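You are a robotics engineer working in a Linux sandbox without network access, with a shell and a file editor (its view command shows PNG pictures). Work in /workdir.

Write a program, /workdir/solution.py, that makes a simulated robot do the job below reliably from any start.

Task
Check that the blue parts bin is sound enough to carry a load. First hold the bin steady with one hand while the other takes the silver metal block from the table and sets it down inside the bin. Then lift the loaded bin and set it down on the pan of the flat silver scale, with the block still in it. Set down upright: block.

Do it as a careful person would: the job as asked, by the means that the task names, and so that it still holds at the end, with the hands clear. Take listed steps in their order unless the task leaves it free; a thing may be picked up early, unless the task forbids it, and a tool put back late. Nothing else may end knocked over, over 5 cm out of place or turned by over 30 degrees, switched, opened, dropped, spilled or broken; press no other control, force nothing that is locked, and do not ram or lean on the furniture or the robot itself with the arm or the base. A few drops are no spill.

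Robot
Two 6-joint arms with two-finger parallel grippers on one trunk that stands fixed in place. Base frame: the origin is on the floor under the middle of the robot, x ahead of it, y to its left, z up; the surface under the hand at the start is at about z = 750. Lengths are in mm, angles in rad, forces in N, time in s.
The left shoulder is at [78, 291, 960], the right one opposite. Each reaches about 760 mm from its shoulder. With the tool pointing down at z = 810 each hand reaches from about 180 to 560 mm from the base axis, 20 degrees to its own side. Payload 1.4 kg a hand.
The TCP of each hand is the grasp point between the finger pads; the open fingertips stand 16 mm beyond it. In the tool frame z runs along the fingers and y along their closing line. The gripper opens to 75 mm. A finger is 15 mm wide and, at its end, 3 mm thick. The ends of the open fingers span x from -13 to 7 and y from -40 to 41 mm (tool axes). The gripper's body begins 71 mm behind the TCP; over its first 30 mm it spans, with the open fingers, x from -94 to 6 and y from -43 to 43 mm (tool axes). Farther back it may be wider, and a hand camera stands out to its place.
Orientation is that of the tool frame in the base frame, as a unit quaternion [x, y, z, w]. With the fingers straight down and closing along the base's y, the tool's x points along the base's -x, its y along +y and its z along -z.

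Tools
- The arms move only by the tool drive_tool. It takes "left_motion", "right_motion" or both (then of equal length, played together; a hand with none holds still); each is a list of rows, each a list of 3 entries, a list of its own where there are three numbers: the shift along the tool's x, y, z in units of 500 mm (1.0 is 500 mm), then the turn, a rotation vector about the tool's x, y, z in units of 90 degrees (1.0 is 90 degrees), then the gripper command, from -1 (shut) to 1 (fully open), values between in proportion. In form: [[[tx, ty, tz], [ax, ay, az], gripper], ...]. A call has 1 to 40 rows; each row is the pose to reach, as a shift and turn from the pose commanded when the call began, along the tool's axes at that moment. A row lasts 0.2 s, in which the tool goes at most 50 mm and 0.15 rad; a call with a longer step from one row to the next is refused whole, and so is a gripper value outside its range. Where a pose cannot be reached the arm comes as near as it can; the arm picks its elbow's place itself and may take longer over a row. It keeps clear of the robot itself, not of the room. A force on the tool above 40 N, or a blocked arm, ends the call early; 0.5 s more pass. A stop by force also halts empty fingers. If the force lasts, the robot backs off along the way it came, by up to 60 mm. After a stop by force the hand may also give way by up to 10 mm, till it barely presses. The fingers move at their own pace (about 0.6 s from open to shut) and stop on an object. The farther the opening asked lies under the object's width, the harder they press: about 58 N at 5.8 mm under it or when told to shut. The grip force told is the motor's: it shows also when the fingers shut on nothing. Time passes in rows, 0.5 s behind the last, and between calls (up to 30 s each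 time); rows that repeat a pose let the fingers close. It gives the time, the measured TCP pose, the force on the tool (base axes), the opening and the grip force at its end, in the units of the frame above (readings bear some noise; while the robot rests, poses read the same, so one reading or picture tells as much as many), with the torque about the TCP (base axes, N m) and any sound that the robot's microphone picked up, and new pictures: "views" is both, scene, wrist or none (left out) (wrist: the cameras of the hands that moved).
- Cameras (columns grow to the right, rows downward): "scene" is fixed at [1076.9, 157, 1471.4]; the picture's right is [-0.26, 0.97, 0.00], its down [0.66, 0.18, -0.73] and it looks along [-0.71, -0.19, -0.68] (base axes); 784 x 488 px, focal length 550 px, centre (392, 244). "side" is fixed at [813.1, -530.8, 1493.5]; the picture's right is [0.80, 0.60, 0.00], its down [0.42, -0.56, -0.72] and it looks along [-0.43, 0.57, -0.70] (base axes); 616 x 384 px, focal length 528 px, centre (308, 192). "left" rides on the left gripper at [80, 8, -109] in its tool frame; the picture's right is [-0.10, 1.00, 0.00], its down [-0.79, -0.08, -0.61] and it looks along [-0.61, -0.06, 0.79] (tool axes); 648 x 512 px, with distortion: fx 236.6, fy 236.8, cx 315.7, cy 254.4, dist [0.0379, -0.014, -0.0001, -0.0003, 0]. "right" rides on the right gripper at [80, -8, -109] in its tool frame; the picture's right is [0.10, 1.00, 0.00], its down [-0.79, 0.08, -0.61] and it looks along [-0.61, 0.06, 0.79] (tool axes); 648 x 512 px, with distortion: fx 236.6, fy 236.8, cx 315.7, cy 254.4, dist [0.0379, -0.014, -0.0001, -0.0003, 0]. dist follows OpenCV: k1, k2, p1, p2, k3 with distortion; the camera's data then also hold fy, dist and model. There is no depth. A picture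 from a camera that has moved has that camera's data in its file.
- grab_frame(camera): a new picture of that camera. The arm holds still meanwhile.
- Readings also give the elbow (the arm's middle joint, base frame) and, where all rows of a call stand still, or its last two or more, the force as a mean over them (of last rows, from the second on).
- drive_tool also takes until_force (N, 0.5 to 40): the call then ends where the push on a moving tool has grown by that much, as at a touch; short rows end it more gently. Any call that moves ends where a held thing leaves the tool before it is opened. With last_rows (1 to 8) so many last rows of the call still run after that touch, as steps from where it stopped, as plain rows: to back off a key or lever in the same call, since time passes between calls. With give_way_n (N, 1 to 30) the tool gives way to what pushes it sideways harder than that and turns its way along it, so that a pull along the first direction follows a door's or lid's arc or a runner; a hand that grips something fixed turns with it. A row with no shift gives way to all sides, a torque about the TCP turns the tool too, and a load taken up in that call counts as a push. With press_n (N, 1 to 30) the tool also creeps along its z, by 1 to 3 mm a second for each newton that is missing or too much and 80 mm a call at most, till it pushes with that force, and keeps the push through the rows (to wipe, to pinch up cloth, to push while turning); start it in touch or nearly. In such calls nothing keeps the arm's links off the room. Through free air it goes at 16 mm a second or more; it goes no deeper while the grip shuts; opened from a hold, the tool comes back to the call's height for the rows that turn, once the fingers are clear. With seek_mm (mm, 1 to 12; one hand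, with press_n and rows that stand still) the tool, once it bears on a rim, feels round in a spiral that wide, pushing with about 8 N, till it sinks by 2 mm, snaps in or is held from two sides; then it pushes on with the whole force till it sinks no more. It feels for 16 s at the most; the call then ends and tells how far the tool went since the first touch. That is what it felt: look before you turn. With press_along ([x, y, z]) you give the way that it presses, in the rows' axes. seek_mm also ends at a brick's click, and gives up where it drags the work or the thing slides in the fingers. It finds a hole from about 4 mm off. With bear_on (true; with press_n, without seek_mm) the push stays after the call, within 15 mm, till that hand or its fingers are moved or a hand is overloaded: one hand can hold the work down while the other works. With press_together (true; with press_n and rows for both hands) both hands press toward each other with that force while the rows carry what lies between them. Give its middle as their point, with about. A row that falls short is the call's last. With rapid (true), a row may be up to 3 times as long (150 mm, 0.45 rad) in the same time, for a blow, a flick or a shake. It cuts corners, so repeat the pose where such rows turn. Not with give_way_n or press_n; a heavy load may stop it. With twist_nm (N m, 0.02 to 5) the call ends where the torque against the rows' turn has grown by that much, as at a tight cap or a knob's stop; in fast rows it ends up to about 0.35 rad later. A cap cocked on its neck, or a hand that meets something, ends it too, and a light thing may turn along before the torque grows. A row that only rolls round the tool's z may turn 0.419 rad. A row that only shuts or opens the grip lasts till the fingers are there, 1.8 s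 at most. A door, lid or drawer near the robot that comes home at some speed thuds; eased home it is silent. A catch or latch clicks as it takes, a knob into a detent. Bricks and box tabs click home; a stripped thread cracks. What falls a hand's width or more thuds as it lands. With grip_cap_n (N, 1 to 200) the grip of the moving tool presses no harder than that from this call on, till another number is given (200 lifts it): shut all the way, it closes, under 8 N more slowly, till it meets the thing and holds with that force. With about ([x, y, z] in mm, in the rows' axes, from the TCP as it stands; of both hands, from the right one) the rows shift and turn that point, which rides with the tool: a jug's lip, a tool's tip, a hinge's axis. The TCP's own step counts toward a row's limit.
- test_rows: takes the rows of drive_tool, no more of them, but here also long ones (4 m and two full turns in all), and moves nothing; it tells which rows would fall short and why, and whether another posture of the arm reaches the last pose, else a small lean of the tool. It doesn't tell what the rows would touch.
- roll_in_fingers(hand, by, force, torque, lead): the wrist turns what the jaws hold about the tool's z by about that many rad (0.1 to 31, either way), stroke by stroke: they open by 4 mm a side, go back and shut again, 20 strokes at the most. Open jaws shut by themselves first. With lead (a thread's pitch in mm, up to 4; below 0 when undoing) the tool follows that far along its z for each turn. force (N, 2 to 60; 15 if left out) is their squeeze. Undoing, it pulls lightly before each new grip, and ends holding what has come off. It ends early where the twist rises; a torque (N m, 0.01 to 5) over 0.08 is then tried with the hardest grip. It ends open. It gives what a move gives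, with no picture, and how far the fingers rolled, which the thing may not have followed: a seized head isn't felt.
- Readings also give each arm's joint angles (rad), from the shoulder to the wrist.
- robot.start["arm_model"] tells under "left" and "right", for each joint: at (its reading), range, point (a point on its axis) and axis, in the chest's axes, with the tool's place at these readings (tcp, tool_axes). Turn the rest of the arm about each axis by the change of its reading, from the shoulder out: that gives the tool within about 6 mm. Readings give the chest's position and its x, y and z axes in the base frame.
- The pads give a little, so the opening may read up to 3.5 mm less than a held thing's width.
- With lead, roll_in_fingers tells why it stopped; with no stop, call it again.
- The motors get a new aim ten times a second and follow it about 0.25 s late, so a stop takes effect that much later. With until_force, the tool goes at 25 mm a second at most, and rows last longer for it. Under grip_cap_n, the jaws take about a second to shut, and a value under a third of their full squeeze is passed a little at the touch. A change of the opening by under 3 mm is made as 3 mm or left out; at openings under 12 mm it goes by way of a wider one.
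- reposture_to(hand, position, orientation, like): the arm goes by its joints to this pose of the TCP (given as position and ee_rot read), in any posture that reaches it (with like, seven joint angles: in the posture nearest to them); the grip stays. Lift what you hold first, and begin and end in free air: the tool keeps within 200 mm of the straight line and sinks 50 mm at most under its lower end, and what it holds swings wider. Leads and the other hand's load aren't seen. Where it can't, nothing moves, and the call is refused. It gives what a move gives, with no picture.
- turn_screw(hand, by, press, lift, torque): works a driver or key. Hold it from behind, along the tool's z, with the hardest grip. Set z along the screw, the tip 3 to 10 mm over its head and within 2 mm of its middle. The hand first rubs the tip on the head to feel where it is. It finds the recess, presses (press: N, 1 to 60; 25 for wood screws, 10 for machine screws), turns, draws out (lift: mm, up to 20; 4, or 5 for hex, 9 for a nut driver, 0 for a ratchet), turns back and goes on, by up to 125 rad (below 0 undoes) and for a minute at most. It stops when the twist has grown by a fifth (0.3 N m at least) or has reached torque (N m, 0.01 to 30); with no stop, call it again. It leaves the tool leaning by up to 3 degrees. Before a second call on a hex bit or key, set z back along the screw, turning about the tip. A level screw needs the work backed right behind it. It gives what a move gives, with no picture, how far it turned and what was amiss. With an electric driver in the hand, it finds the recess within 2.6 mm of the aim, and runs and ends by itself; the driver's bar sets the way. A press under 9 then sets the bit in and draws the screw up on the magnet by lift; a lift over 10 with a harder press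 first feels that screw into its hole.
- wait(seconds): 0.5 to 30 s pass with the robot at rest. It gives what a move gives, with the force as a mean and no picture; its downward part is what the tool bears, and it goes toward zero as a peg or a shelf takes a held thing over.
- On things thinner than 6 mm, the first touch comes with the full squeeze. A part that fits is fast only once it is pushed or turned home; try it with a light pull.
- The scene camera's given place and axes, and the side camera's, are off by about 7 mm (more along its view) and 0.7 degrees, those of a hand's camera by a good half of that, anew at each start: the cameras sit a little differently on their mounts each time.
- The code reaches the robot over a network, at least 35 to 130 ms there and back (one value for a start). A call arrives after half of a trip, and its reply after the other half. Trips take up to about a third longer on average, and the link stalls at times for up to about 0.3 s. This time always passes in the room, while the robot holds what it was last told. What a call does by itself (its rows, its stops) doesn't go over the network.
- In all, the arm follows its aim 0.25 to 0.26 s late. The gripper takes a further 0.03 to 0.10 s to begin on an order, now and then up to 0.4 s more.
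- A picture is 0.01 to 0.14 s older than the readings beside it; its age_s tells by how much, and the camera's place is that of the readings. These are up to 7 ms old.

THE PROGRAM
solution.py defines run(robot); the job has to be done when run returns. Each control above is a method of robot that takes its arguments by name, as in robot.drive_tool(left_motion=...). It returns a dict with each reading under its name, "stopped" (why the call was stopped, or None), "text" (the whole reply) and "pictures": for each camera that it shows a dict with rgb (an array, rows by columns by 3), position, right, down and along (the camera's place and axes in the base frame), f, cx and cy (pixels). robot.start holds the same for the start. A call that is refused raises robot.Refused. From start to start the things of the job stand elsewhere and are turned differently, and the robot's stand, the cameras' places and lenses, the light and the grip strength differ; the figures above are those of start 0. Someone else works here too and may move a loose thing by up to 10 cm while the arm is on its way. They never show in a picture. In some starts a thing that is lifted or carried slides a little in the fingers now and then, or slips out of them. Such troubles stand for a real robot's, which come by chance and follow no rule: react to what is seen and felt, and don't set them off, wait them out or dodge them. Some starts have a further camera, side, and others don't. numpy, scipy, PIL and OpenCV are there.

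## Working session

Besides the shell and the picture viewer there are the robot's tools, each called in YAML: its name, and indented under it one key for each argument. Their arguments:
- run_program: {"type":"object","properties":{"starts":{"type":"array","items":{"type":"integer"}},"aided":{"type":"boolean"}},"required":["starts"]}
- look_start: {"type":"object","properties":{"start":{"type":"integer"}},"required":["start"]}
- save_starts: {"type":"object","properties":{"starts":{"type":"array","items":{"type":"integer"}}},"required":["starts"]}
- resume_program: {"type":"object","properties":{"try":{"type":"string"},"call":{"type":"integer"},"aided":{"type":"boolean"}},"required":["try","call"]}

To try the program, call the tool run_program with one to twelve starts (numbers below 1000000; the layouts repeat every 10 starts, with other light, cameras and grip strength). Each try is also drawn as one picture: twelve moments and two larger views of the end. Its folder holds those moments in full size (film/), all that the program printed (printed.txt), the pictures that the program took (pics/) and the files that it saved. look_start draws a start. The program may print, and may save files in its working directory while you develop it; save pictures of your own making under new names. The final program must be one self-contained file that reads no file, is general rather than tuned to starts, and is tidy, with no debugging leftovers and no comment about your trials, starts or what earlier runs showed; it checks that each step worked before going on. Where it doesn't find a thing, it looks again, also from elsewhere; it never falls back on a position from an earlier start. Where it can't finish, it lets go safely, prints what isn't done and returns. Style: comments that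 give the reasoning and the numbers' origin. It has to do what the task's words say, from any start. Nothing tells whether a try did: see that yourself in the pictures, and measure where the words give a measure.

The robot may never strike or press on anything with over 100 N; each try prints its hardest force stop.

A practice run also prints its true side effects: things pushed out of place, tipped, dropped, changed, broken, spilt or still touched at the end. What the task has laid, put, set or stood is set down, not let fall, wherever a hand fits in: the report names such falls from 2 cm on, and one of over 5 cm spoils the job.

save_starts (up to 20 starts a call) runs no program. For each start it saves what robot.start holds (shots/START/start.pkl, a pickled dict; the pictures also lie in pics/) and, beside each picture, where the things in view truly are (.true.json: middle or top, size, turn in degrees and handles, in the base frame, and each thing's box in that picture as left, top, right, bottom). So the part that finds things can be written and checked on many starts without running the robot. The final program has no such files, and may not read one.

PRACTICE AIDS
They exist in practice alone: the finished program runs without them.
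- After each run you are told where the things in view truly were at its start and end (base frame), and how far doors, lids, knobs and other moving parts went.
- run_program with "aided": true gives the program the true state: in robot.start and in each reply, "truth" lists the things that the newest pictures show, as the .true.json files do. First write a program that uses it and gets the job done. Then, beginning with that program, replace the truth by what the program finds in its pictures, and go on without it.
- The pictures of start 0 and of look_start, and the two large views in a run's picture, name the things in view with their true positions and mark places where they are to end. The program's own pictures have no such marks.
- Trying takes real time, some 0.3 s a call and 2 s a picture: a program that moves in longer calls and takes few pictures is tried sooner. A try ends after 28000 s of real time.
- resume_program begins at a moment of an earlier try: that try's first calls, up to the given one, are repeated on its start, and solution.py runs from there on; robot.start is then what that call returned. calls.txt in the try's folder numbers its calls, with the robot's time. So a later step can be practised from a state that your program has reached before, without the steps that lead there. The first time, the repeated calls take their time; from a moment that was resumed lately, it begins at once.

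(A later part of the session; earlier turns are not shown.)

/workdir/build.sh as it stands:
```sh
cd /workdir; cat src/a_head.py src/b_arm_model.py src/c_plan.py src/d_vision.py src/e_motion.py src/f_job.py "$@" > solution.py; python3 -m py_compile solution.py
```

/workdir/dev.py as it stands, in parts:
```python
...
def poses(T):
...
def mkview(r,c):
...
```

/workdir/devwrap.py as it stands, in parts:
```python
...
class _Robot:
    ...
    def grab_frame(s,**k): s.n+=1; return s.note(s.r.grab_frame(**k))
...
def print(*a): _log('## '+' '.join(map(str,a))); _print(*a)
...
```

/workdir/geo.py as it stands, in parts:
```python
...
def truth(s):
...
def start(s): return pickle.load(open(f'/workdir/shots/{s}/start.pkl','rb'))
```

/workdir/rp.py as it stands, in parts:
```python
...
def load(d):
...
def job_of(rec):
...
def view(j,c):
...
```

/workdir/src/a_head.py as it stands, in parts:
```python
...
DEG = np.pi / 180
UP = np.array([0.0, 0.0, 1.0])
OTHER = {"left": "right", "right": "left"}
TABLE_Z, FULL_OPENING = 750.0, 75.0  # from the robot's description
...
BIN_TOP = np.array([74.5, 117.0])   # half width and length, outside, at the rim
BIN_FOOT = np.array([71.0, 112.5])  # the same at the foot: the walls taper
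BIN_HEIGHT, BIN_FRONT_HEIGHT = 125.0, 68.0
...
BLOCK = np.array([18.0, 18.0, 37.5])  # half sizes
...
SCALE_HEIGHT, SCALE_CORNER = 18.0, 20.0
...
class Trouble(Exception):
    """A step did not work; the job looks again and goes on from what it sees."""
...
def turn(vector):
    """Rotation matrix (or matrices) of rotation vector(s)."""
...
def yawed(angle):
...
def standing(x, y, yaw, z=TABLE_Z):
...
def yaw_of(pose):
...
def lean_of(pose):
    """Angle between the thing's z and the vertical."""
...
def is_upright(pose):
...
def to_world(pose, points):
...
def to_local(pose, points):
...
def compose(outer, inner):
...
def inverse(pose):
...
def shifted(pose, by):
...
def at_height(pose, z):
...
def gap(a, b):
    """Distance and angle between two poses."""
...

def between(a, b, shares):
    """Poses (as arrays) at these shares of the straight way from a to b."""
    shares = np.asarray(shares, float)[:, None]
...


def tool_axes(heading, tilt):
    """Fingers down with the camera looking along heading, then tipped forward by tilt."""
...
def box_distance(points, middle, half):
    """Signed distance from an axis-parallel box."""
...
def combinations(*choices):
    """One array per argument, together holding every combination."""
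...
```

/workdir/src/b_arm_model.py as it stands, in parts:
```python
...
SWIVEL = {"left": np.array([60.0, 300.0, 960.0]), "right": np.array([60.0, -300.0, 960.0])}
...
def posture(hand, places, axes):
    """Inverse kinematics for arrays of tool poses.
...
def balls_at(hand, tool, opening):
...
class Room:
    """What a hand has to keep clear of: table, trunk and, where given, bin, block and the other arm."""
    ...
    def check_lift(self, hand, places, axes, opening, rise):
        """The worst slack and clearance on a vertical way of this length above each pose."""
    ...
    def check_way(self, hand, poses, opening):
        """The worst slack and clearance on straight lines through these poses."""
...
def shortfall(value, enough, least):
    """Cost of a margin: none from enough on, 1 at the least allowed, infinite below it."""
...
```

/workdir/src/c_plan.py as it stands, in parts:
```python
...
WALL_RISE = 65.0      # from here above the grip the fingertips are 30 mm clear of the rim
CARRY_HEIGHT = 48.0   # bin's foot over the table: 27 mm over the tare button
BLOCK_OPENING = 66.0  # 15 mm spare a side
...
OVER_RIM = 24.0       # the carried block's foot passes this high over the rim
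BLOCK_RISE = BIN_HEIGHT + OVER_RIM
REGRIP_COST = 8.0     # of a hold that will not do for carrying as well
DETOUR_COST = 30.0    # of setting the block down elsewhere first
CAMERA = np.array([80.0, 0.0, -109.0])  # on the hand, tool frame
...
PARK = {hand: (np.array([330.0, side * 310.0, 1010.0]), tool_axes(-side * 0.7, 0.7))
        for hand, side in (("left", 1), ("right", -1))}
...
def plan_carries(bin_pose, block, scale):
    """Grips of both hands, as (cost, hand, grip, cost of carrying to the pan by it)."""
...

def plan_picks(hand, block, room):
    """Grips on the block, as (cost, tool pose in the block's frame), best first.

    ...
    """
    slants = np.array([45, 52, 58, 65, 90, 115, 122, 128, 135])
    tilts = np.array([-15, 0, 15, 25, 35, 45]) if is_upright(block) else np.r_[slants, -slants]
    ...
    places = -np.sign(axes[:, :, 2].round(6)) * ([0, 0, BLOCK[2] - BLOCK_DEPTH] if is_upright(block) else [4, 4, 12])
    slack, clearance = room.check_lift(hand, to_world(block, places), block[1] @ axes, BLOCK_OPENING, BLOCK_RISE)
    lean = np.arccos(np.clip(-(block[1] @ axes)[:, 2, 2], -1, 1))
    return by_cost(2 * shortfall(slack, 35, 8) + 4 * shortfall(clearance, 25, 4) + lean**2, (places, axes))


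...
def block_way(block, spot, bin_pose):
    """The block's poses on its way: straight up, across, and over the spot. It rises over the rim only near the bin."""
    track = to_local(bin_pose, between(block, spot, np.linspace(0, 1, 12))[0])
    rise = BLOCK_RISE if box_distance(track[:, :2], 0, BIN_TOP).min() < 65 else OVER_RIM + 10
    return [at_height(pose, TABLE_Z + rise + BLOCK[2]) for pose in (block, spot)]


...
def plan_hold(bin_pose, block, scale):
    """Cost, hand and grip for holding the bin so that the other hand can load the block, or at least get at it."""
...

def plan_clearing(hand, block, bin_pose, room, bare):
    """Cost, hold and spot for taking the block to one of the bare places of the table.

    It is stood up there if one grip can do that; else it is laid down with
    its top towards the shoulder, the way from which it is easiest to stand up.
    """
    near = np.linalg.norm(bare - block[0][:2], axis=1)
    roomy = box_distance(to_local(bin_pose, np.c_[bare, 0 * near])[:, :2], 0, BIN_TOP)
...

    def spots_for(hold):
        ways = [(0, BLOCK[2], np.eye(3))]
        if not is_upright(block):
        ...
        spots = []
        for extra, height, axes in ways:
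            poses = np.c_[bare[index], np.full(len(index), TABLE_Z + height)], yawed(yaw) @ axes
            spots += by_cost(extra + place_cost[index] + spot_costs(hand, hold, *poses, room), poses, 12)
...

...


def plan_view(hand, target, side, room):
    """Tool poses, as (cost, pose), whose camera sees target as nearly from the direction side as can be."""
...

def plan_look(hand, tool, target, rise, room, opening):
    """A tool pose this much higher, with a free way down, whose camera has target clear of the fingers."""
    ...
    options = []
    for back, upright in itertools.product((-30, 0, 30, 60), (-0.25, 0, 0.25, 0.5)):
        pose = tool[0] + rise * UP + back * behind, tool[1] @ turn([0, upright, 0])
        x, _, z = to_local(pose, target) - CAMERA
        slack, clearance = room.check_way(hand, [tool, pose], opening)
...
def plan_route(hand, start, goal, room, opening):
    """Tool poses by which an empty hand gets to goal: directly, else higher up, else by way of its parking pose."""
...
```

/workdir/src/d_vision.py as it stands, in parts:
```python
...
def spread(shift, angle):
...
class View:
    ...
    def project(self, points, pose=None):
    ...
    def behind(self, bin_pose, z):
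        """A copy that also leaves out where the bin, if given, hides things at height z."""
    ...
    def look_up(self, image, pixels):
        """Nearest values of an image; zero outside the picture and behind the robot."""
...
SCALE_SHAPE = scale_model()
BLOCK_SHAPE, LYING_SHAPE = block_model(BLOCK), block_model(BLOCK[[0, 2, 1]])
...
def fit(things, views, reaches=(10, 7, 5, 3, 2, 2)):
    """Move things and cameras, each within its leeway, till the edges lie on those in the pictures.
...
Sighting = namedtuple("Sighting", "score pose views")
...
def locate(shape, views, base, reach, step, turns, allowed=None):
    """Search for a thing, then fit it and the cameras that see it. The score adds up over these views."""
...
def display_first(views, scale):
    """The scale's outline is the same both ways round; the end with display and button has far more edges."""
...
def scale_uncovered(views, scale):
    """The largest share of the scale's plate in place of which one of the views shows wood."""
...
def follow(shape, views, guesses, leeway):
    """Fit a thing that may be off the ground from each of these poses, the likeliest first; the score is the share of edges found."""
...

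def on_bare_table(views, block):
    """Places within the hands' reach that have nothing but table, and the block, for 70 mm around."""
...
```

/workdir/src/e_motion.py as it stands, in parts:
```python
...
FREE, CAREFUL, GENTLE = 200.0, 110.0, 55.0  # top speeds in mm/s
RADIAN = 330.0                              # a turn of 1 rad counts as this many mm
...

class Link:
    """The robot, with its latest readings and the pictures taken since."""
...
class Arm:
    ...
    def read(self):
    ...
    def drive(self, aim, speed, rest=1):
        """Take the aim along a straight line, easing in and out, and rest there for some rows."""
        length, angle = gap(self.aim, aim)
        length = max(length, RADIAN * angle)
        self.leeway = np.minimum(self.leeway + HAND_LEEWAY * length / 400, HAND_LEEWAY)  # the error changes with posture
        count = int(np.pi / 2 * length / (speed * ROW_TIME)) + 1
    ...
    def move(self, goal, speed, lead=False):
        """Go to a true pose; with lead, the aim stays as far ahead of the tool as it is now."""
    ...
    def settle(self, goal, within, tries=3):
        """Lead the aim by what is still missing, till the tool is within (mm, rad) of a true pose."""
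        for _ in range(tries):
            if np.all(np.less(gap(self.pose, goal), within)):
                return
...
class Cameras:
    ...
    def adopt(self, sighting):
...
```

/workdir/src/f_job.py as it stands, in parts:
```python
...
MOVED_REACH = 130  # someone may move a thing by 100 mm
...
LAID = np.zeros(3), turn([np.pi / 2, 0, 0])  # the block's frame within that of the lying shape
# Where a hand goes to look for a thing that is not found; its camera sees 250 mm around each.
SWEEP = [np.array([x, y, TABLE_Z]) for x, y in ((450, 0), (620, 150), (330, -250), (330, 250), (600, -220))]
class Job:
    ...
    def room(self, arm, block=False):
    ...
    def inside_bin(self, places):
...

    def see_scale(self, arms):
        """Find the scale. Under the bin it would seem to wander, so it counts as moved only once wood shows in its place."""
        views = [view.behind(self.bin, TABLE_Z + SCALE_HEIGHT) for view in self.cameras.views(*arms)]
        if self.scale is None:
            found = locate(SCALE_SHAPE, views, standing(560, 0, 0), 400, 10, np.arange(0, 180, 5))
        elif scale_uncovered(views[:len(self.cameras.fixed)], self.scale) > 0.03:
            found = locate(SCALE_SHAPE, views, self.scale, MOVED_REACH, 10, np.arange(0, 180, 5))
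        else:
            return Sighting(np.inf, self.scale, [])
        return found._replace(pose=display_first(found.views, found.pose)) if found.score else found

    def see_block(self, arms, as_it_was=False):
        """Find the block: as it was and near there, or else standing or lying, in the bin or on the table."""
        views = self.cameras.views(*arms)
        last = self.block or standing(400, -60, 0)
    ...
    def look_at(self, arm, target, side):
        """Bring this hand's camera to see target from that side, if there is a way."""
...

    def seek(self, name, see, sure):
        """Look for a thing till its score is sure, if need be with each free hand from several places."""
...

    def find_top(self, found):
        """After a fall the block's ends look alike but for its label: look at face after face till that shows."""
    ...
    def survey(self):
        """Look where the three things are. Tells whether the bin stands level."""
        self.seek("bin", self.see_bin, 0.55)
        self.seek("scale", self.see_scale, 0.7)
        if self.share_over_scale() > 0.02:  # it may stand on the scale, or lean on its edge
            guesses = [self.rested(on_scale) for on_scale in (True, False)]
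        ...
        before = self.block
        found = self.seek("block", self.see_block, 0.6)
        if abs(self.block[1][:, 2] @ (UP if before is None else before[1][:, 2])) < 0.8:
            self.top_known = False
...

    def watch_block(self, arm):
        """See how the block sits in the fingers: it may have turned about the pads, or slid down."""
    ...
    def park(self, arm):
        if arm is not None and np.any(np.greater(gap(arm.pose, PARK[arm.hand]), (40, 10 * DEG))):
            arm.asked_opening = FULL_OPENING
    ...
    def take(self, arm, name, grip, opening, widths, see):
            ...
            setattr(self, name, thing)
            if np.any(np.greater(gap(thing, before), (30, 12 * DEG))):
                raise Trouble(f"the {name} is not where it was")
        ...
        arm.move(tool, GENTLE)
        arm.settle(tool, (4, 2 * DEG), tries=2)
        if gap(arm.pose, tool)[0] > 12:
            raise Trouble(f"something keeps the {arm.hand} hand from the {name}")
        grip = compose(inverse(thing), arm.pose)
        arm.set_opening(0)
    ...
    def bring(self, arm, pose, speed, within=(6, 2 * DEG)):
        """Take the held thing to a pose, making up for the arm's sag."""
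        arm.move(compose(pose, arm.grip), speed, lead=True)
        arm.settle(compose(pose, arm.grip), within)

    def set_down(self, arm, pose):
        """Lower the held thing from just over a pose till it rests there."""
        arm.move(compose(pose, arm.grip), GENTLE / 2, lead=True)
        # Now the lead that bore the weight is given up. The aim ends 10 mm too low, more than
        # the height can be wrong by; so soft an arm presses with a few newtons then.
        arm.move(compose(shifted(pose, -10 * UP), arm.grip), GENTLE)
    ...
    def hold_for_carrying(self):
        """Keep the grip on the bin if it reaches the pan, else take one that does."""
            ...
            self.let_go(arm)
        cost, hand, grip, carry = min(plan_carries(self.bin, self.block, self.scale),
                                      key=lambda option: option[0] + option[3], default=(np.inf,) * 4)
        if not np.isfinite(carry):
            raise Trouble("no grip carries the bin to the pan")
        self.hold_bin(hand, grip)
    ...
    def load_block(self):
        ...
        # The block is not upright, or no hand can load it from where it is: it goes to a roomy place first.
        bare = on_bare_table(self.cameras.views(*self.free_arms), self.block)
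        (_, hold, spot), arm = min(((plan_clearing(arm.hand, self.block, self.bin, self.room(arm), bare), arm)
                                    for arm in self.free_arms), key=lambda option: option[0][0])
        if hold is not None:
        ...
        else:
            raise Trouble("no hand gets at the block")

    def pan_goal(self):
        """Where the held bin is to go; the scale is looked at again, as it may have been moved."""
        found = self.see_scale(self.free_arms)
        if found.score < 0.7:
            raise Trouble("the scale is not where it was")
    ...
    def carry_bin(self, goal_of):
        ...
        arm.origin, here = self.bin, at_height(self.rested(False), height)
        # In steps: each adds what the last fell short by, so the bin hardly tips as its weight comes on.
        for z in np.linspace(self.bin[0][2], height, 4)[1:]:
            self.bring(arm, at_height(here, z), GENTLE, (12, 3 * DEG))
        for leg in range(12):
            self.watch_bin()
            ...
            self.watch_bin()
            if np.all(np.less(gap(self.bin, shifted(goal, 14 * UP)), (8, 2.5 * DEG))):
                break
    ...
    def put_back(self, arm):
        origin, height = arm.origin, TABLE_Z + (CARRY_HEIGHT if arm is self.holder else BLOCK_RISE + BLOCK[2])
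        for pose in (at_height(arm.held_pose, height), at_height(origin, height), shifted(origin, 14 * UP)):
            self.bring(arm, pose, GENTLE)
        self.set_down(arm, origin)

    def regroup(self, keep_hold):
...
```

```bash
cd /workdir; head -9 runs/007_start15/log.txt | cut -c1-150; head -16 runs/007_start15/calls.txt; cp solution.py v/sol_keep.py; cat > solution.py <<'E'
import pickle
def run(robot):
    r=robot.start
    print({k:v for k,v in r.items() if k.startswith('left')})
    P={c:robot.grab_frame(camera=c) for c in ('scene','side','left')}
    print([(t['name'],t.get('centre'),t['yaw'],t.get('tilt')) for t in P['side']['truth'] if t['name']=='blue parts bin'])
E
```

```text
0 0s see_bin 1.48 (440 -19 812 y-116 t0) [438 -13 812 y-115 t0] sc si le[0,5,4,-1,3,2]
0 0s see_scale 1.63 (682 138 768 y-135 t0) [677 143 768 y-135 t0] sc si
0 0s see_block 1.54 (260 -96 787 y4 t0) [259 -96 787 y-86 t0] sc le[1,7,6,-1,3,2] ri[8,4,0,2,-1,2]
5 13s see_bin 1.61 (440 -17 813 y-116 t0) [438 -13 812 y-115 t0] sc si le[0,3,4,5,3,-1]
9 17s see_bin 1.38 (440 -17 813 y-116 t0) [438 -13 812 y-115 t0] sc si le[-1,3,-3,4,2,-2]
## Trouble: something keeps the left hand from the bin.
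18 29s see_bin 1.81 (448 -22 813 y-117 t0) [445 -19 812 y-116 t0] sc si le[-1,-4,5,-3,2,0] ri[-3,-3,3,-2,-5,2]
18 29s see_scale inf (682 138 768 y-135 t0) [677 143 768 y-135 t0] 
18 29s see_block 1.41 (260 -98 787 y4 t0) [259 -96 787 y-86 t0] sc le[-1,-4,6,-4,3,0] ri[-2,-3,5,-2,-5,2]
1 9.6 s drive_tool
2 12.9 s drive_tool
3 13.0 s grab_frame
4 13.1 s grab_frame
5 13.2 s grab_frame
6 16.8 s drive_tool
7 16.9 s grab_frame
8 17.0 s grab_frame
9 17.3 s grab_frame
10 21.3 s drive_tool
11 22.5 s drive_tool
12 23.9 s drive_tool
13 26.1 s drive_tool
14 29.2 s drive_tool
15 29.3 s grab_frame
16 29.5 s grab_frame
```

resume_program:
  try: "007_start15"
  call: 12
  aided: true

```text
start 15: the program ran to its end; ended at 24 s after 3 calls; force stops 0; side effects: cover bin is still touched; picture: runs/009_start15/film.png
truly, at the start (base frame, mm): blue parts bin middle [438.0, -13.0, 812.0], turned -115.0 degrees; short test block middle [259.0, -96.0, 787.0], turned -86.0 degrees; cover bin top [438.0, -13.0, 754.0], turned -115.0 degrees; parts scale pan top [677.0, 143.0, 768.0], turned -135.0 degrees; usb stick middle [316.0, -340.0, 754.0], turned -65.0 degrees; parts scale tare button middle [565.0, 177.0, 769.0], slid to -0.0 (shut 0.0, open 2.0); down button middle [538.0, -293.0, 798.0], slid to -0.0 (shut 0.0, open 3.0); probe button middle [517.0, -319.0, 798.0], slid to -0.0 (shut 0.0, open 3.0); speed dial middle [488.0, -350.0, 804.0], turned to 70.0 degrees (shut 0.0, open 70.0); power switch middle [573.0, -264.0, 798.0], turned to 20.0 degrees (shut 0.0, open 20.0); up button middle [560.0, -312.0, 798.0], slid to -0.0 (shut 0.0, open 3.0); cycle button middle [539.0, -337.0, 798.0], slid to -0.0 (shut 0.0, open 3.0); jog box middle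 [558.0, -330.0, 773.0], turned -129.0 degrees; emergency stop middle [534.0, -387.0, 815.0], slid to 0.0 (shut 0.0, open 7.0); parts scale middle [665.0, 156.0, 759.0], turned -135.0 degrees
truly, at the end (base frame, mm): blue parts bin middle [446.0, -20.0, 812.0], turned -116.0 degrees; short test block middle [259.0, -96.0, 787.0], turned -86.0 degrees; cover bin top [446.0, -20.0, 754.0], turned -116.0 degrees; parts scale pan top [677.0, 143.0, 768.0], turned -135.0 degrees; parts scale tare button middle [565.0, 177.0, 769.0], slid to -0.0 (shut 0.0, open 2.0); parts scale middle [665.0, 156.0, 759.0], turned -135.0 degrees; usb stick middle [316.0, -340.0, 754.0], turned -65.0 degrees; speed dial middle [488.0, -350.0, 804.0], turned to 70.0 degrees (shut 0.0, open 70.0); probe button middle [517.0, -319.0, 798.0], slid to -0.0 (shut 0.0, open 3.0); emergency stop middle [534.0, -387.0, 815.0], slid to 0.0 (shut 0.0, open 7.0); down button middle [538.0, -293.0, 798.0], slid to -0.0 (shut 0.0, open 3.0); cycle button middle [539.0, -337.0, 798.0], slid to -0.0 (shut 0.0, open 3.0); up button middle [560.0, -312.0, 798.0], slid to -0.0 (shut 0.0, open 3.0); jog box middle [558.0, -330.0, 773.0], turned -129.0 degrees; power switch middle [573.0, -264.0, 798.0], turned to 20.0 degrees (shut 0.0, open 20.0)
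truly, parts that move: parts scale tare button slides from 0 (shut) to 2 (open) mm: -0 at the start, -0 to -0 on the way, -0 at the end; down button slides from 0 (shut) to 3 (open) mm: -0 at the start, -0 to -0 on the way, -0 at the end; probe button slides from 0 (shut) to 3 (open) mm: -0 at the start, -0 to -0 on the way, -0 at the end; speed dial turns from 0 (shut) to 70 (open) degrees: 70 at the start, 70 to 70 on the way, 70 at the end; power switch turns from 0 (shut) to 20 (open) degrees: 20 at the start, 20 to 20 on the way, 20 at the end; up button slides from 0 (shut) to 3 (open) mm: -0 at the start, -0 to -0 on the way, -0 at the end; cycle button slides from 0 (shut) to 3 (open) mm: -0 at the start, -0 to -0 on the way, -0 at the end; emergency stop slides from 0 (shut) to 7 (open) mm: 0 at the start, 0 to 0 on the way, 0 at the end
{'left_position': [452.0, 52.7, 864.2], 'left_ee_rot': [0.162, 0.831, -0.139, 0.513], 'left_contact_force': [-3.2, 1.6, 8.1], 'left_wrist_torque': [0.29, 0.54, -0.09], 'left_opening': 43.8, 'left_gripper_force': 0.1, 'left_joint angles': [0.595, 0.354, 0.0, 2.363, -0.695, 1.696, 0.133], 'left_elbow': [152.9, 236.9, 1207.9], "left joints allow a turn about the tool's z of": [2.269, -1.92]}
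[('blue parts bin', [446.0, -20.0, 812.0], -116.0, 0)]
```

```bash
cd /workdir; cp v/sol_keep.py solution.py; ls runs/009_start15/pics; python3 - <<'E'
import cv2,glob,numpy as np
f=sorted(glob.glob('runs/009_start15/pics/*.png'))
sc=cv2.imread([x for x in f if 'scene' in x][-1]); si=cv2.imread([x for x in f if 'side' in x][-1]); le=cv2.imread([x for x in f if 'left' in x][-1])
a=cv2.resize(sc[60:320,290:550],(520,520),interpolation=cv2.INTER_CUBIC); b=cv2.resize(si[40:248,210:418],(520,520),interpolation=cv2.INTER_CUBIC); c=cv2.resize(le,(658,520))
G=np.hstack([a,b,c]); cv2.imwrite('v/a.png',(255*(G/255.)**.7).astype(np.uint8))
E
```

```text
017_scene.json
017_scene.png
018_side.json
018_side.png
019_left.json
019_left.png
```

View /workdir/v/a.png

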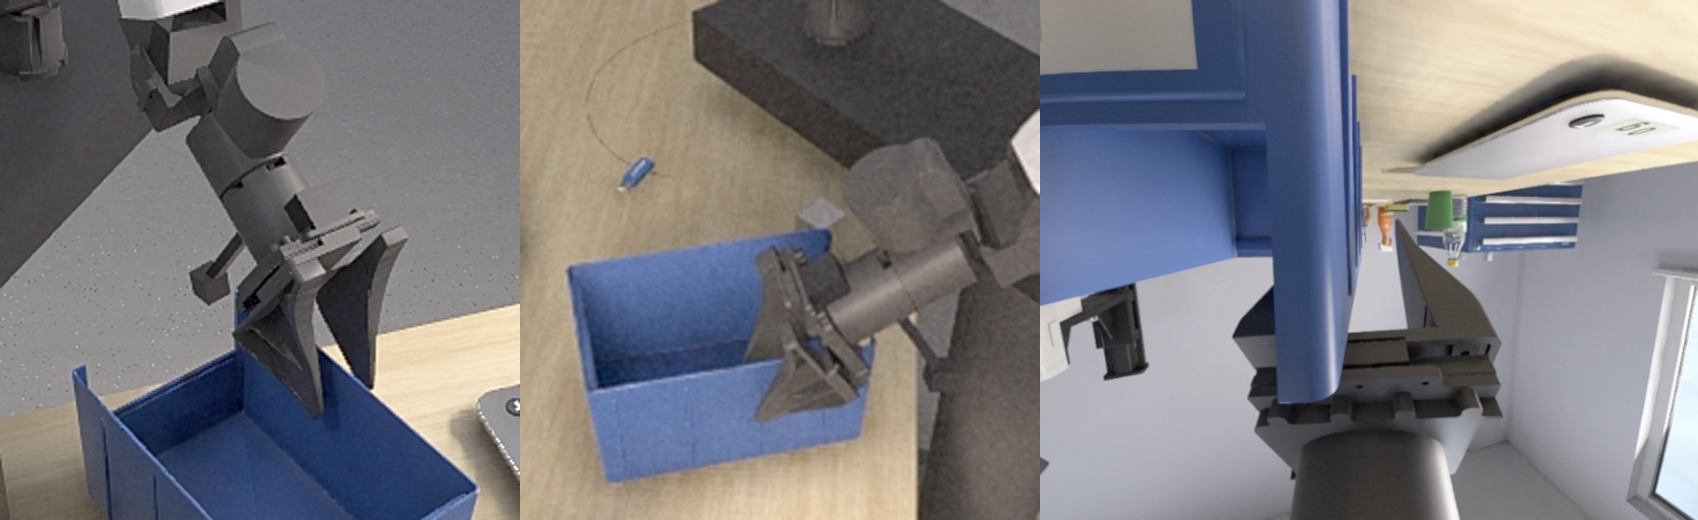

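```bash
cd /workdir; export OMP_NUM_THREADS=1 OPENBLAS_NUM_THREADS=1; cat > t16.py <<'E'
from rp import *
from multiprocessing import Pool
cv2.setNumThreads(1)
def one(d):
    out=[]
    for r in load(d):
        if r['name']=='watch_block':
            j=job_of(r); arm=j.arms[r['args'][0]]; T=r['truth']['short test block']
            v=j.cameras.view(arm.hand); v.leeway=spread(.01,1e-4)
            g=arm.held_pose
            (p,),sh=fit([(BLOCK_SHAPE,g,spread(2,1.5*DEG))],[copy(v)],(5,3,2,2))
            guesses=[shifted(compose(arm.pose,compose((np.zeros(3),turn([0,a*DEG,0])),inverse(arm.grip))),-dr*UP) for dr in(0,10) for a in(0,-12,12)]
            f=follow(BLOCK_SHAPE,[v],guesses,spread(5,5*DEG))
            e=lambda q:f"dz{q[0][2]-T['centre'][2]:.0f} t{np.degrees(lean_of(q)):.0f}"
            out.append(f"{d[-11:]} {r['n']} true t{T.get('tilt',0):.0f} | prior {e(g)} | s1 {sh[0,0]:.2f} {e(p)} | wide {f.score:.2f} {e(f.pose)}")
    return out
if __name__=='__main__':
    with Pool(2) as p: print('\n'.join(sum(p.map(one,sorted(glob.glob('runs/00[678]_*'))),[])))
E
python3 t16.py
```

```text
/006_start0 28 true t1 | prior dz-0 t1 | s1 0.64 dz1 t1 | wide 0.63 dz1 t1
/006_start0 30 true t1 | prior dz2 t1 | s1 0.74 dz2 t1 | wide 0.73 dz2 t1
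/006_start2 50 true t2 | prior dz2 t0 | s1 0.26 dz3 t0 | wide 0.76 dz2 t1
/006_start2 53 true t3 | prior dz8 t0 | s1 0.49 dz7 t0 | wide 0.73 dz6 t11
/006_start2 81 true t1 | prior dz1 t1 | s1 0.75 dz3 t1 | wide 0.75 dz3 t1
/006_start2 84 true t1 | prior dz3 t1 | s1 0.63 dz2 t1 | wide 0.70 dz2 t1
/006_start2 124 true t89 | prior dz1 t89 | s1 0.32 dz2 t88 | wide 0.50 dz-3 t78
/006_start2 127 true t14 | prior dz0 t0 | s1 0.43 dz-0 t1 | wide 0.76 dz-2 t9
/006_start2 190 true t91 | prior dz0 t89 | s1 0.48 dz1 t89 | wide 0.60 dz3 t88
/006_start2 194 true t173 | prior dz3 t0 | s1 0.14 dz3 t1 | wide 0.59 dz1 t7
/006_start2 232 true t91 | prior dz1 t89 | s1 0.47 dz2 t88 | wide 0.65 dz3 t89
/006_start2 236 true t177 | prior dz-7 t0 | s1 0.66 dz-7 t0 | wide 0.70 dz-8 t2
/006_start2 272 true t177 | prior dz2 t0 | s1 0.21 dz3 t0 | wide 0.71 dz0 t2
/006_start2 274 true t178 | prior dz1 t0 | s1 0.77 dz1 t1 | wide 0.78 dz2 t2
007_start11 58 true t1 | prior dz5 t1 | s1 0.59 dz3 t1 | wide 0.68 dz1 t1
007_start11 61 true t1 | prior dz4 t0 | s1 0.77 dz3 t1 | wide 0.76 dz3 t1
007_start12 30 true t2 | prior dz2 t1 | s1 0.71 dz2 t0 | wide 0.78 dz2 t3
007_start12 35 true t0 | prior dz2 t1 | s1 0.78 dz2 t1 | wide 0.78 dz2 t1
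007_start13 27 true t0 | prior dz-1 t0 | s1 0.79 dz1 t0 | wide 0.79 dz2 t0
007_start13 30 true t2 | prior dz3 t1 | s1 0.63 dz3 t1 | wide 0.63 dz3 t1
007_start14 28 true t1 | prior dz2 t1 | s1 0.74 dz2 t1 | wide 0.75 dz2 t1
007_start14 31 true t1 | prior dz5 t0 | s1 0.76 dz4 t0 | wide 0.76 dz4 t1
007_start16 29 true t3 | prior dz4 t1 | s1 0.60 dz4 t0 | wide 0.73 dz2 t4
007_start16 31 true t2 | prior dz8 t1 | s1 0.49 dz7 t1 | wide 0.69 dz2 t4
007_start18 28 true t3 | prior dz0 t0 | s1 0.12 dz-1 t0 | wide 0.55 dz1 t3
007_start18 30 true t2 | prior dz3 t0 | s1 0.78 dz3 t0 | wide 0.78 dz4 t0
007_start19 64 true t89 | prior dz1 t90 | s1 0.74 dz1 t89 | wide 0.73 dz1 t89
007_start19 68 true t3 | prior dz15 t0 | s1 0.67 dz15 t0 | wide 0.67 dz15 t1
007_start19 91 true t1 | prior dz1 t1 | s1 0.67 dz2 t1 | wide 0.67 dz2 t0
007_start19 93 true t3 | prior dz5 t2 | s1 0.80 dz5 t2 | wide 0.80 dz5 t2
007_start20 29 true t1 | prior dz0 t1 | s1 0.68 dz1 t1 | wide 0.68 dz1 t0
007_start20 31 true t1 | prior dz3 t1 | s1 0.79 dz3 t1 | wide 0.79 dz3 t1
008_start16 29 true t1 | prior dz1 t0 | s1 0.70 dz2 t0 | wide 0.70 dz3 t1
008_start16 31 true t3 | prior dz3 t1 | s1 0.73 dz3 t1 | wide 0.74 dz2 t1
```

```bash
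cd /workdir; export OMP_NUM_THREADS=1 OPENBLAS_NUM_THREADS=1; cat > t17.py <<'E'
from dev import *
def picks(hand,block,room,rise,skews,slants,offs=(12,)):
    tilts=np.r_[slants,-slants]
    quarter,tilt,skew,off=combinations(np.arange(4),tilts*DEG,np.array(skews)*DEG,offs)
    axes=tool_axes(quarter*np.pi/2,tilt)
    places=-np.sign(axes[:,:,2].round(6))*np.c_[4+0*off,4+0*off,off]
    axes=block[1].T@yawed(skew)@block[1]@axes
    s,c=room.check_lift(hand,to_world(block,places),block[1]@axes,BLOCK_OPENING,rise)
    return ((s>=8)&(c>=4)).any()
S0=np.array([45,52,58,65,90,115,122,128,135]); S1=np.array([45,52,58,65,78,90,102,115,122,128,135])
V={'now':(149,[0],S0),'low':(60,[0],S0),'low+sl':(60,[0],S1),'skew15':(60,[0,-15,15],S1),'skew30':(60,[0,-15,15,-30,30],S1),'skew30hi':(149,[0,-15,15,-30,30],S1)}
res={k:[] for k in V}
for s in range(10):
    B,K,S=poses(truth(s)); print(s,K[0][:2],B[0][:2],round(np.degrees(yaw_of(B))),end=' | ')
    bad={k:[] for k in V}
    for a in np.arange(0,360,15):
        u=np.array([np.cos(a*DEG),np.sin(a*DEG),0]); c=np.r_[(K[0]+60*u)[:2],768]
        if box_distance(to_local(B,np.array([c+37*u]))[:,:2],0,BIN_FOOT).min()<10 or box_distance(to_local(B,c)[:2],0,BIN_FOOT)<22: continue
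        L=c,np.array([UP,np.cross(u,UP),u]).T
        for k,v in V.items():
            ok=any(picks(h,L,Room(B,other_arm=balls_at(OTHER[h],PARK[OTHER[h]],75)),*v) for h in OTHER); res[k].append(ok)
            if not ok: bad[k].append(int(a))
    print(bad['now'],bad['low+sl'],bad['skew30'])
print({k:(round(np.mean(v),3),len(v)) for k,v in res.items()})
E
python3 t17.py
```

```text
0 [ 273. -114.] [491. -40.] -103 | [165, 180, 195, 210] [] []
1 [269. -54.] [523.  33.] 21 | [] [] []
2 [ 474. -175.] [557. -27.] 28 | [330, 345] [330, 345] [345]
3 [ 228. -272.] [413. -61.] -160 | [] [] []
4 [ 359. -187.] [491. -56.] 77 | [30] [30] []
5 [259. -96.] [438. -13.] -115 | [75, 90, 165, 180, 195, 210, 225] [165, 180, 195] []
6 [ 269. -102.] [467.   5.] 36 | [180, 195] [] []
7 [ 486. -202.] [440. -71.] -97 | [0, 15, 150, 165, 180, 300, 315, 330, 345] [0, 15, 150, 165, 180, 330, 345] [0, 15, 150, 345]
8 [ 316. -151.] [445. -28.] -158 | [60, 345] [345] []
9 [ 313. -159.] [474.   4.] -132 | [] [] []
{'now': (np.float64(0.874), 214), 'low': (np.float64(0.897), 214), 'low+sl': (np.float64(0.935), 214), 'skew15': (np.float64(0.963), 214), 'skew30': (np.float64(0.977), 214), 'skew30hi': (np.float64(0.967), 214)}
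```

```bash
cd /workdir; cp -r src src_v2; python3 - <<'E'
def sub(f,a,b):
    s=open(f).read(); assert s.count(a)==1,(f,a,s.count(a)); open(f,'w').write(s.replace(a,b))
P,V,M,J='src/c_plan.py','src/d_vision.py','src/e_motion.py','src/f_job.py'
# --- planning
sub(P,"""CARRY_HEIGHT = 48.0   # bin's foot over the table: 27 mm over the tare button""","""CARRY_HEIGHT = 52.0   # bin's foot over the table: 31 mm over the tare button""")
sub(P,"""BLOCK_RISE = BIN_HEIGHT + OVER_RIM
""","""BLOCK_RISE = BIN_HEIGHT + OVER_RIM
LOW_RISE = 35.0       # enough for a block that stays away from the bin
""")
sub(P,"slants = np.array([45, 52, 58, 65, 90, 115, 122, 128, 135])","slants = np.array([45, 52, 58, 65, 78, 90, 102, 115, 122, 128, 135])")
sub(P,"""    slack, clearance = room.check_lift(hand, to_world(block, places), block[1] @ axes, BLOCK_OPENING, BLOCK_RISE)
""","""    rise = BLOCK_RISE if is_upright(block) else LOW_RISE + 2 * BLOCK[0]
    slack, clearance = room.check_lift(hand, to_world(block, places), block[1] @ axes, BLOCK_OPENING, rise)
""")
sub(P,"< 65 else OVER_RIM + 10","< 65 else LOW_RISE")
sub(P,"""def plan_clearing(hand, block, bin_pose, room, bare):
    \"\"\"Cost, hold and spot for taking the block to one of the bare places of the table.

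    It is stood up there if one grip can do that; else it is laid down with
    its top towards the shoulder, the way from which it is easiest to stand up.
    \"\"\"
    near =""","""def plan_clearing(hand, block, bin_pose, room, is_bare):
    \"\"\"Cost, hold and spot for taking the block to a place with 70 mm of bare table around it.

    It is stood up there if one grip can do that; else it is laid down with
    its top towards the shoulder, the way from which it is easiest to stand up.
    \"\"\"
    places = np.transpose(combinations(np.arange(150, 620, 30), np.arange(-480, 481, 30), [TABLE_Z]))
    around = np.transpose(combinations(*[np.arange(-70, 71, 10)] * 2, [0]))
    bare = places[is_bare(places[:, None] + around[np.linalg.norm(around, axis=1) <= 70]).mean(1) > 0.97, :2]
    near =""")
sub(P,"""def plan_view(""","""def plan_shift(hand, grip, bin_pose, block, is_bare):
    \"\"\"A pose on bare table, within this grip's reach, that takes the bin at least 30 mm away from the block; or None.\"\"\"
    shifts = np.transpose(combinations(*[np.arange(-120.0, 121.0, 15.0)] * 2, [0]))
    foot = np.transpose(combinations(*(np.linspace(-half, half, 15) for half in BIN_FOOT + 15), [0]))
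    free = is_bare(to_world(bin_pose, foot) + shifts[:, None]).mean(1) > 0.97
    now, soon, then = (box_distance(to_local(bin_pose, block[0] - share * shifts)[:, :2], 0, BIN_TOP) for share in (0, 0.2, 1))
    place, axes = compose(bin_pose, grip)
    slack = posture(hand, place + shifts + (CARRY_HEIGHT + 45) * UP, np.tile(axes, (len(shifts), 1, 1)))[0]
    cost = shortfall(slack, 35, 8) + np.linalg.norm(shifts, axis=1) / 150 - np.minimum(then, 180) / 40
    cost[~free | (soon < now) | (then < now + 30)] = np.inf
    return shifted(bin_pose, shifts[cost.argmin()]) if np.isfinite(cost.min()) else None


def plan_view(""")
sub(P,"""    for back, upright in itertools.product((-30, 0, 30, 60), (-0.25, 0, 0.25, 0.5)):
        pose = tool[0] + rise * UP + back * behind, tool[1] @ turn([0, upright, 0])
""","""    for back, upright in itertools.product((-30, 0, 30, 60), (-0.5, -0.25, 0, 0.25, 0.5)):
        pose = tool[0] + rise * UP + back * behind, tool[1] @ turn([0, upright, 0])
""")
# --- vision
s=open(V).read(); i=s.index('def on_bare_table')
open(V,'w').write(s[:i]+'''def shows_table(views, points):
    """For an array of points at the table's height, whether one of the views has wood there."""
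    return np.any([view.look_up(view.other * (view.warmth > -0.02) * (view.warmth < 0.4), view.project(points)) > 0.6
                   for view in views], axis=0)
''')
# --- motion
sub(M,"""class Link:""",'''def way_length(a, b):
    distance, angle = gap(a, b)
    return max(distance, RADIAN * angle)


class Link:''')
sub(M,"""        length, angle = gap(self.aim, aim)
        length = max(length, RADIAN * angle)
""","""        length = way_length(self.aim, aim)
""")
# --- job
s=open(J).read(); i=s.index('    def see_scale('); k=s.index('    def see_block(')
s=s[:i]+'''    def see_scale(self, arms):
        """Find the scale. Under the bin it would seem to wander, so once known it moves only on clear signs."""
        views = [view.behind(self.bin, TABLE_Z + SCALE_HEIGHT) for view in self.cameras.views(*arms)]
        if self.scale is None:
            found = locate(SCALE_SHAPE, views, standing(560, 0, 0), 400, 10, np.arange(0, 180, 5))
            return found._replace(pose=display_first(found.views, found.pose)) if found.score else found
        fixed = views[:len(self.cameras.fixed)]
        gone = scale_uncovered(fixed, self.scale) > 0.03
        found = locate(SCALE_SHAPE, views if gone else fixed, self.scale, MOVED_REACH, 10, np.arange(-60, 61, 5))
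        if gone or found.score >= SURE["scale"] and differ(found.pose, self.scale, 15, 5 * DEG):
            return found
        return Sighting(np.inf, self.scale, [])

'''+s[k:]
i=s.index('    def seek('); k=s.index('    def find_top(')
s=s[:i]+'''    def seek(self, name, see):
        """Look for a thing till it is surely seen, if need be with each free hand from several places; else None."""
        last = getattr(self, name)
        targets = SWEEP if last is None else [at_height(last, TABLE_Z + BLOCK[2])[0]] + SWEEP
        found, looker = see(self.free_arms), None
        for target, arm in itertools.product(targets, self.free_arms):
            if found.score >= SURE[name]:
                break
            self.park(looker)
            looker = arm
            if self.look_at(arm, target, UP):
                found = see(self.free_arms)
        if found.score >= SURE[name]:
            setattr(self, name, self.cameras.adopt(found))
        self.park(looker)
        return found if found.score >= SURE[name] else None

'''+s[k:]
open(J,'w').write(s)
sub(J,"""# Where a hand goes""","""SURE = {"bin": 0.55, "scale": 0.7, "block": 0.6}  # scores beyond those of chance matches, also of several views
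# Where a hand goes""")
sub(J,"""        self.seek("bin", self.see_bin, 0.55)
        self.seek("scale", self.see_scale, 0.7)
""","""        for name, see in (("bin", self.see_bin), ("scale", self.see_scale)):
            if not self.seek(name, see):
                raise Trouble(f"the {name} is not to be seen")
""")
sub(J,"""        found = self.seek("block", self.see_block, 0.6)
""","""        found = self.seek("block", self.see_block)
        if not found:
            if before is not None:  # it may lean on the bin, or be hidden by it
                self.make_room()
            raise Trouble("the block was not to be seen")
""")
sub(J,"""if arm is not None and np.any(np.greater(gap(arm.pose, PARK[arm.hand]), (40, 10 * DEG))):""","""if arm is not None and differ(arm.pose, PARK[arm.hand], 40, 10 * DEG):""")
sub(J,"if np.any(np.greater(gap(thing, before), (30, 12 * DEG))):","if differ(thing, before, 30, 12 * DEG):")
sub(J,"if np.all(np.less(gap(self.bin, shifted(goal, 14 * UP)), (8, 2.5 * DEG))):","if not differ(self.bin, shifted(goal, 14 * UP), 8, 2.5 * DEG):")
sub(M,"if np.all(np.less(gap(self.pose, goal), within)):","if not differ(self.pose, goal, *within):")
sub('src/a_head.py',"""def between(""",'''def differ(a, b, distance, angle):
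    """Whether two poses are more than this distance or this angle apart."""
    return np.any(np.greater(gap(a, b), (distance, angle)))


def between(''')
sub(J,"""        arm.settle(tool, (4, 2 * DEG), tries=2)
        if gap(arm.pose, tool)[0] > 12:
            raise Trouble(f"something keeps the {arm.hand} hand from the {name}")
""","""        # The hand's height is the least sure: its body may come to rest on the bin's rim, or a fingertip on the table.
        # Pressing on would only drag things. A finger that has landed on top of the thing is 30 mm short.
        short = arm.pose[0][2] - tool[0][2]
        if short > 18:
            raise Trouble(f"something keeps the {arm.hand} hand from the {name}")
        arm.settle(shifted(tool, max(short - 3, 0) * UP), (4.5, 2 * DEG), tries=2)
""")
sub(J,"""        \"\"\"Take the held thing to a pose, making up for the arm's sag.\"\"\"
        arm.move(compose(pose, arm.grip), speed, lead=True)
""","""        \"\"\"Take the held thing to a pose, making up for the arm's sag.

        Under the bin, friction holds the arm up to 20 mm high or low, by the way its joints
        turn. So the bin goes in steps of 15 mm, each of which makes up for the last.
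        \"\"\"
        count = int(way_length(arm.held_pose, pose) / 15) + 1 if arm is self.holder else 1
        for step in zip(*between(arm.held_pose, pose, np.arange(1, count + 1) / count)):
            arm.move(compose(step, arm.grip), speed, lead=True)
""")
sub(J,"""        # In steps: each adds what the last fell short by, so the bin hardly tips as its weight comes on.
        for z in np.linspace(self.bin[0][2], height, 4)[1:]:
            self.bring(arm, at_height(here, z), GENTLE, (12, 3 * DEG))
""","""        self.bring(arm, here, GENTLE)
""")
sub(J,"""        bare = on_bare_table(self.cameras.views(*self.free_arms), self.block)
        (_, hold, spot), arm = min(((plan_clearing(arm.hand, self.block, self.bin, self.room(arm), bare), arm)
""","""        is_bare = self.bare_test(lambda points: box_distance(to_local(self.block, points), 0, BLOCK) < 30)
        (_, hold, spot), arm = min(((plan_clearing(arm.hand, self.block, self.bin, self.room(arm), is_bare), arm)
""")
sub(J,"""        else:
            raise Trouble("no hand gets at the block")
""","""        else:
            self.make_room()

    def make_room(self):
        \"\"\"Carry the bin some way off the block.\"\"\"
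        if self.inside_bin(self.block[0]):
            raise Trouble("the block is out of reach or sight in the bin")
        is_bare = self.bare_test(lambda points: box_distance(to_local(self.bin, points)[..., :2], 0, BIN_TOP) < 15)
        self.hold_for_carrying()
        goal = plan_shift(self.holder.hand, self.holder.grip, self.bin, self.block, is_bare)
        if goal is None:
            raise Trouble("the block is out of reach or sight, and the bin can't make room")
        self.carry_bin(lambda: goal)
""")
sub(J,"""    def watch_block(self, arm):""",'''    def bare_test(self, vacated):
        """A test of points on the table: whether they are seen to be bare now, or are about to be vacated."""
        views = self.cameras.views(*self.free_arms)
        return lambda points: shows_table(views, points) | vacated(points)

    def watch_block(self, arm):''')
sub(J,"if found.score < 0.7:","if found.score < SURE[\"scale\"]:")
sub(J,"""        origin, height = arm.origin, TABLE_Z + (CARRY_HEIGHT if arm is self.holder else BLOCK_RISE + BLOCK[2])
        for pose in (at_height(arm.held_pose, height), at_height(origin, height), shifted(origin, 14 * UP)):
            self.bring(arm, pose, GENTLE)
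        self.set_down(arm, origin)
""","""        ends = arm.held_pose, arm.origin
        way = [at_height(pose, TABLE_Z + CARRY_HEIGHT) for pose in ends] if arm is self.holder else block_way(*ends, self.bin)
        for pose in way + [shifted(arm.origin, 14 * UP)]:
            self.bring(arm, pose, GENTLE)
        self.set_down(arm, arm.origin)
""")
E
sh build.sh devwrap.py; export OMP_NUM_THREADS=1 OPENBLAS_NUM_THREADS=1; cat > t18.py <<'E'
# chain of plans for a toppled block, with the table as seen at the start
from rp import *
from dev import poses,truth,start,mkview
from multiprocessing import Pool
cv2.setNumThreads(1)
def one(s):
    B0,K0,S=poses(truth(s)); r=start(s); V=[mkview(r,c) for c in r['pictures']]; out=[]
    base=lambda p: shows_table(V,p)|(box_distance(to_local(K0,p),0,BLOCK)<30)|(box_distance(to_local(B0,p)[...,:2],0,BIN_TOP)<15)
    for a in np.arange(0,360,30):
        u=np.array([np.cos(a*DEG),np.sin(a*DEG),0]); c=np.r_[(K0[0]+60*u)[:2],768]; B=B0
        if box_distance(to_local(B,np.array([c+37*u]))[:,:2],0,BIN_FOOT).min()<10 or box_distance(to_local(B,c)[:2],0,BIN_FOOT)<22: continue
        K=c,np.array([UP,np.cross(u,UP),u]).T; log=''; t=time.time()
        for it in range(5):
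            if is_upright(K):
                cst=plan_hold(B,K,S)[0]
                if cst<DETOUR_COST: log+='L'; break
            R={h:Room(B,other_arm=balls_at(OTHER[h],PARK[OTHER[h]],75)) for h in OTHER}
            (cst,hold,spot),h=min(((plan_clearing(h,K,B,R[h],base),h) for h in OTHER),key=lambda o:o[0][0])
            if hold is None:
                _,h,g,carry=min(plan_carries(B,K,S),key=lambda o:o[0]+o[3]); G=plan_shift(h,g,B,K,base)
                if G is None: log+='FAIL'; break
                log+=f"b{np.round(G[0]-B[0])[:2].astype(int).tolist()}".replace(' ',''); B=G; continue
            tool=compose(K,hold); l1=plan_look(h,tool,K[0],130,R[h],66); l2=plan_look(h,tool,K[0],55,R[h],66)
            rt=plan_route(h,PARK[h],l1,Room(B,K,balls_at(OTHER[h],PARK[OTHER[h]],75)),66); w=min(R[h].check_way(h,[l1,l2,tool],66))
            log+=('u' if is_upright(spot) else 'y')+('' if rt else '!route')+('' if w>0 else f'!way{w:.0f}'); K=spot
        else: log+='LOOP'
        out.append(f"{a}:{log}")
    return f"{s} "+' '.join(out)
if __name__=='__main__':
    with Pool(2) as p: print('\n'.join(p.map(one,range(10),1)))
E
time python3 t18.py
```

```text
0 0:yuuuuLOOP 30:yuuuuLOOP 60:yyyyyLOOP 90:uL 120:uuuuuLOOP 150:yuL 180:yuL 210:yuL 240:yyyyyLOOP 270:uL 300:uL 330:uL
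1 0:yyuL 30:yuL 60:uL 90:uL 120:yyyyyLOOP 150:yyyyyLOOP 180:yyyyyLOOP 210:yyyyyLOOP 240:yuL 270:uL 300:uL 330:yuL
2 90:yuL 120:uL 150:uL 180:uL 210:uL 240:uL 270:uL 300:yuL 330:b[-30,75]yuL
3 0:uL 30:yuL 60:yuL 90:uL 120:yuL 150:yuL 180:yuL 210:yyuL 240:yuL 270:uL 300:uL 330:uL
4 0:yyuL 30:b[15,120]yuuuLOOP 120:yuL 150:uL 180:yuL 210:uL 240:uL 270:uL 300:uL 330:yuL
5 0:yyuL 90:b[120,-90]uuuuLOOP 120:yyyyyLOOP 150:yyuL 180:b[60,15]yyuL 210:yyyyyLOOP 240:yuL 270:uL 300:uL 330:uL
6 0:yuL 30:yuL 60:yuL 90:uL 120:yyyyyLOOP 150:yyyyyLOOP 180:yyyyyLOOP 210:yyyyyLOOP 240:yuL 270:uL 300:uL 330:uL
7 0:b[45,75]yuL 150:b[45,75]uL 180:b[45,75]uL 210:uL 240:uL 270:uL 300:yuL 330:b[45,75]yuL
8 60:b[105,75]uuuuLOOP 90:yyuL 120:uL 150:yyyyyLOOP 180:yyyyyLOOP 210:yyyyyLOOP 240:uL 270:uL 300:uL 330:yuL
9 0:yuL 30:yuL 60:yuL 90:uuL 120:uL 150:yuL 180:yuL 210:yuL 240:uL 270:uL 300:uL 330:uL
real	2m19.983s
user	4m23.385s
sys	0m0.250s
```

```bash
cd /workdir; python3 - <<'E'
def sub(f,a,b):
    s=open(f).read(); assert s.count(a)==1,(f,a,s.count(a)); open(f,'w').write(s.replace(a,b))
P,V,M,J='src/c_plan.py','src/d_vision.py','src/e_motion.py','src/f_job.py'
s=open(P).read(); i=s.index('def plan_clearing('); k=s.index('    def spots_for(hold):\n        ways')
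s=s[:i]+'''def plan_clearing(hand, loader, block, bin_pose, room, is_bare):
    """Cost, hold and spot for taking the block to a place that is handy for the loader and has bare table around it.

    It is stood up there if one grip can do that. Else it is laid across the loader's arm,
    its top outwards, so that the wide range of the wrist's yaw can stand it up next.
    """
    places = np.transpose(combinations(np.arange(150, 620, 30), np.arange(-480, 481, 30), [TABLE_Z]))
    around = np.transpose(combinations(*[np.arange(-60, 61, 10)] * 2, [0]))
    places = places[is_bare(places[:, None] + around[np.linalg.norm(around, axis=1) <= 60]).mean(1) > 0.97]
    out = (places - SWIVEL[loader])[:, :2]
    roomy = box_distance(to_local(bin_pose, places)[:, :2], 0, BIN_TOP)
    handy = np.linalg.norm(out, axis=1) - 290  # from the middle of the reach of a hand that points down
    place_cost = (np.linalg.norm(places - block[0], axis=1) / 200) ** 2 + 3 * shortfall(roomy, 130, 70) + (handy / 60) ** 2
    index, yaw = combinations(np.argsort(place_cost)[:30], np.arange(0, 360, 20) * DEG)
    outwards = np.sign(SWIVEL[loader][1]) * np.sin(yaw - np.arctan2(out[index, 1], out[index, 0]))
    second_grip = 25 - 10 * outwards

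'''+s[k:]
open(P,'w').write(s)
sub(P,"poses = np.c_[bare[index], np.full(len(index), TABLE_Z + height)], yawed(yaw) @ axes","poses = places[index] + height * UP, yawed(yaw) @ axes")
sub(P,"""def plan_picks(""",'''def plan_carry(bin_pose, block, scale):
    """The hand and the grip that carry the bin to the pan best; None and None if there are none."""
    options = [(cost + carry, hand, grip) for cost, hand, grip, carry in plan_carries(bin_pose, block, scale) if np.isfinite(carry)]
    return min(options, key=lambda option: option[0], default=[None] * 3)[1:]


def plan_picks(''')
sub(J,"""        cost, hand, grip, carry = min(plan_carries(self.bin, self.block, self.scale),
                                      key=lambda option: option[0] + option[3], default=(np.inf,) * 4)
        if not np.isfinite(carry):
""","""        hand, grip = plan_carry(self.bin, self.block, self.scale)
        if hand is None:
""")
sub(J,"""        (_, hold, spot), arm = min(((plan_clearing(arm.hand, self.block, self.bin, self.room(arm), is_bare), arm)
""","""        loader = OTHER[self.holder.hand if self.holder else "left" if self.scale[0][1] > 0 else "right"]
        (_, hold, spot), arm = min(((plan_clearing(arm.hand, loader, self.block, self.bin, self.room(arm), is_bare), arm)
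""")
sub('t18.py',"plan_clearing(h,K,","plan_clearing(h,'right',K,")
E
export OMP_NUM_THREADS=1 OPENBLAS_NUM_THREADS=1; time python3 t18.py
```

```text
0 0:yuL 30:yuL 60:yuL 90:uL 120:yuL 150:yuL 180:yuL 210:yuL 240:yuL 270:uL 300:uL 330:uL
1 0:yuL 30:yuL 60:uL 90:uL 120:yuL 150:yuL 180:yuL 210:yuL 240:yuL 270:uL 300:uL 330:yuL
2 90:b[75,-75]yuuuLOOP 120:uL 150:uL 180:uL 210:uL 240:uL 270:uL 300:yuL 330:b[-30,75]yuL
3 0:uL 30:yuL 60:yuL 90:uL 120:yuL 150:yuL 180:yuL 210:yuL 240:yuL 270:uL 300:uL 330:uL
4 0:yuL 30:b[15,120]yuuuLOOP 120:yuL 150:uL 180:yuL 210:uL 240:uL 270:uL 300:uL 330:yuL
5 0:yyuL 90:b[120,-90]uL 120:yuL 150:yuL 180:b[60,15]yuL 210:yyuL 240:yuL 270:uL 300:uL 330:uL
6 0:yuL 30:yuL 60:yuL 90:uL 120:yuL 150:yuL 180:yuL 210:yuL 240:yuL 270:uL 300:uL 330:uL
7 0:b[45,75]yuL 150:b[45,75]uL 180:b[45,75]uL 210:uL 240:uL 270:uL 300:yuL 330:b[45,75]yuL
8 60:b[105,75]uuuuLOOP 90:yuL 120:uL 150:yyyyyLOOP 180:yyyyyLOOP 210:yuL 240:uL 270:uL 300:uL 330:yuL
9 0:yuL 30:yuL 60:yuL 90:uuL 120:uL 150:yuL 180:yuL 210:yuL 240:uL 270:uL 300:uL 330:uL
real	2m22.699s
user	4m22.953s
sys	0m0.227s
```

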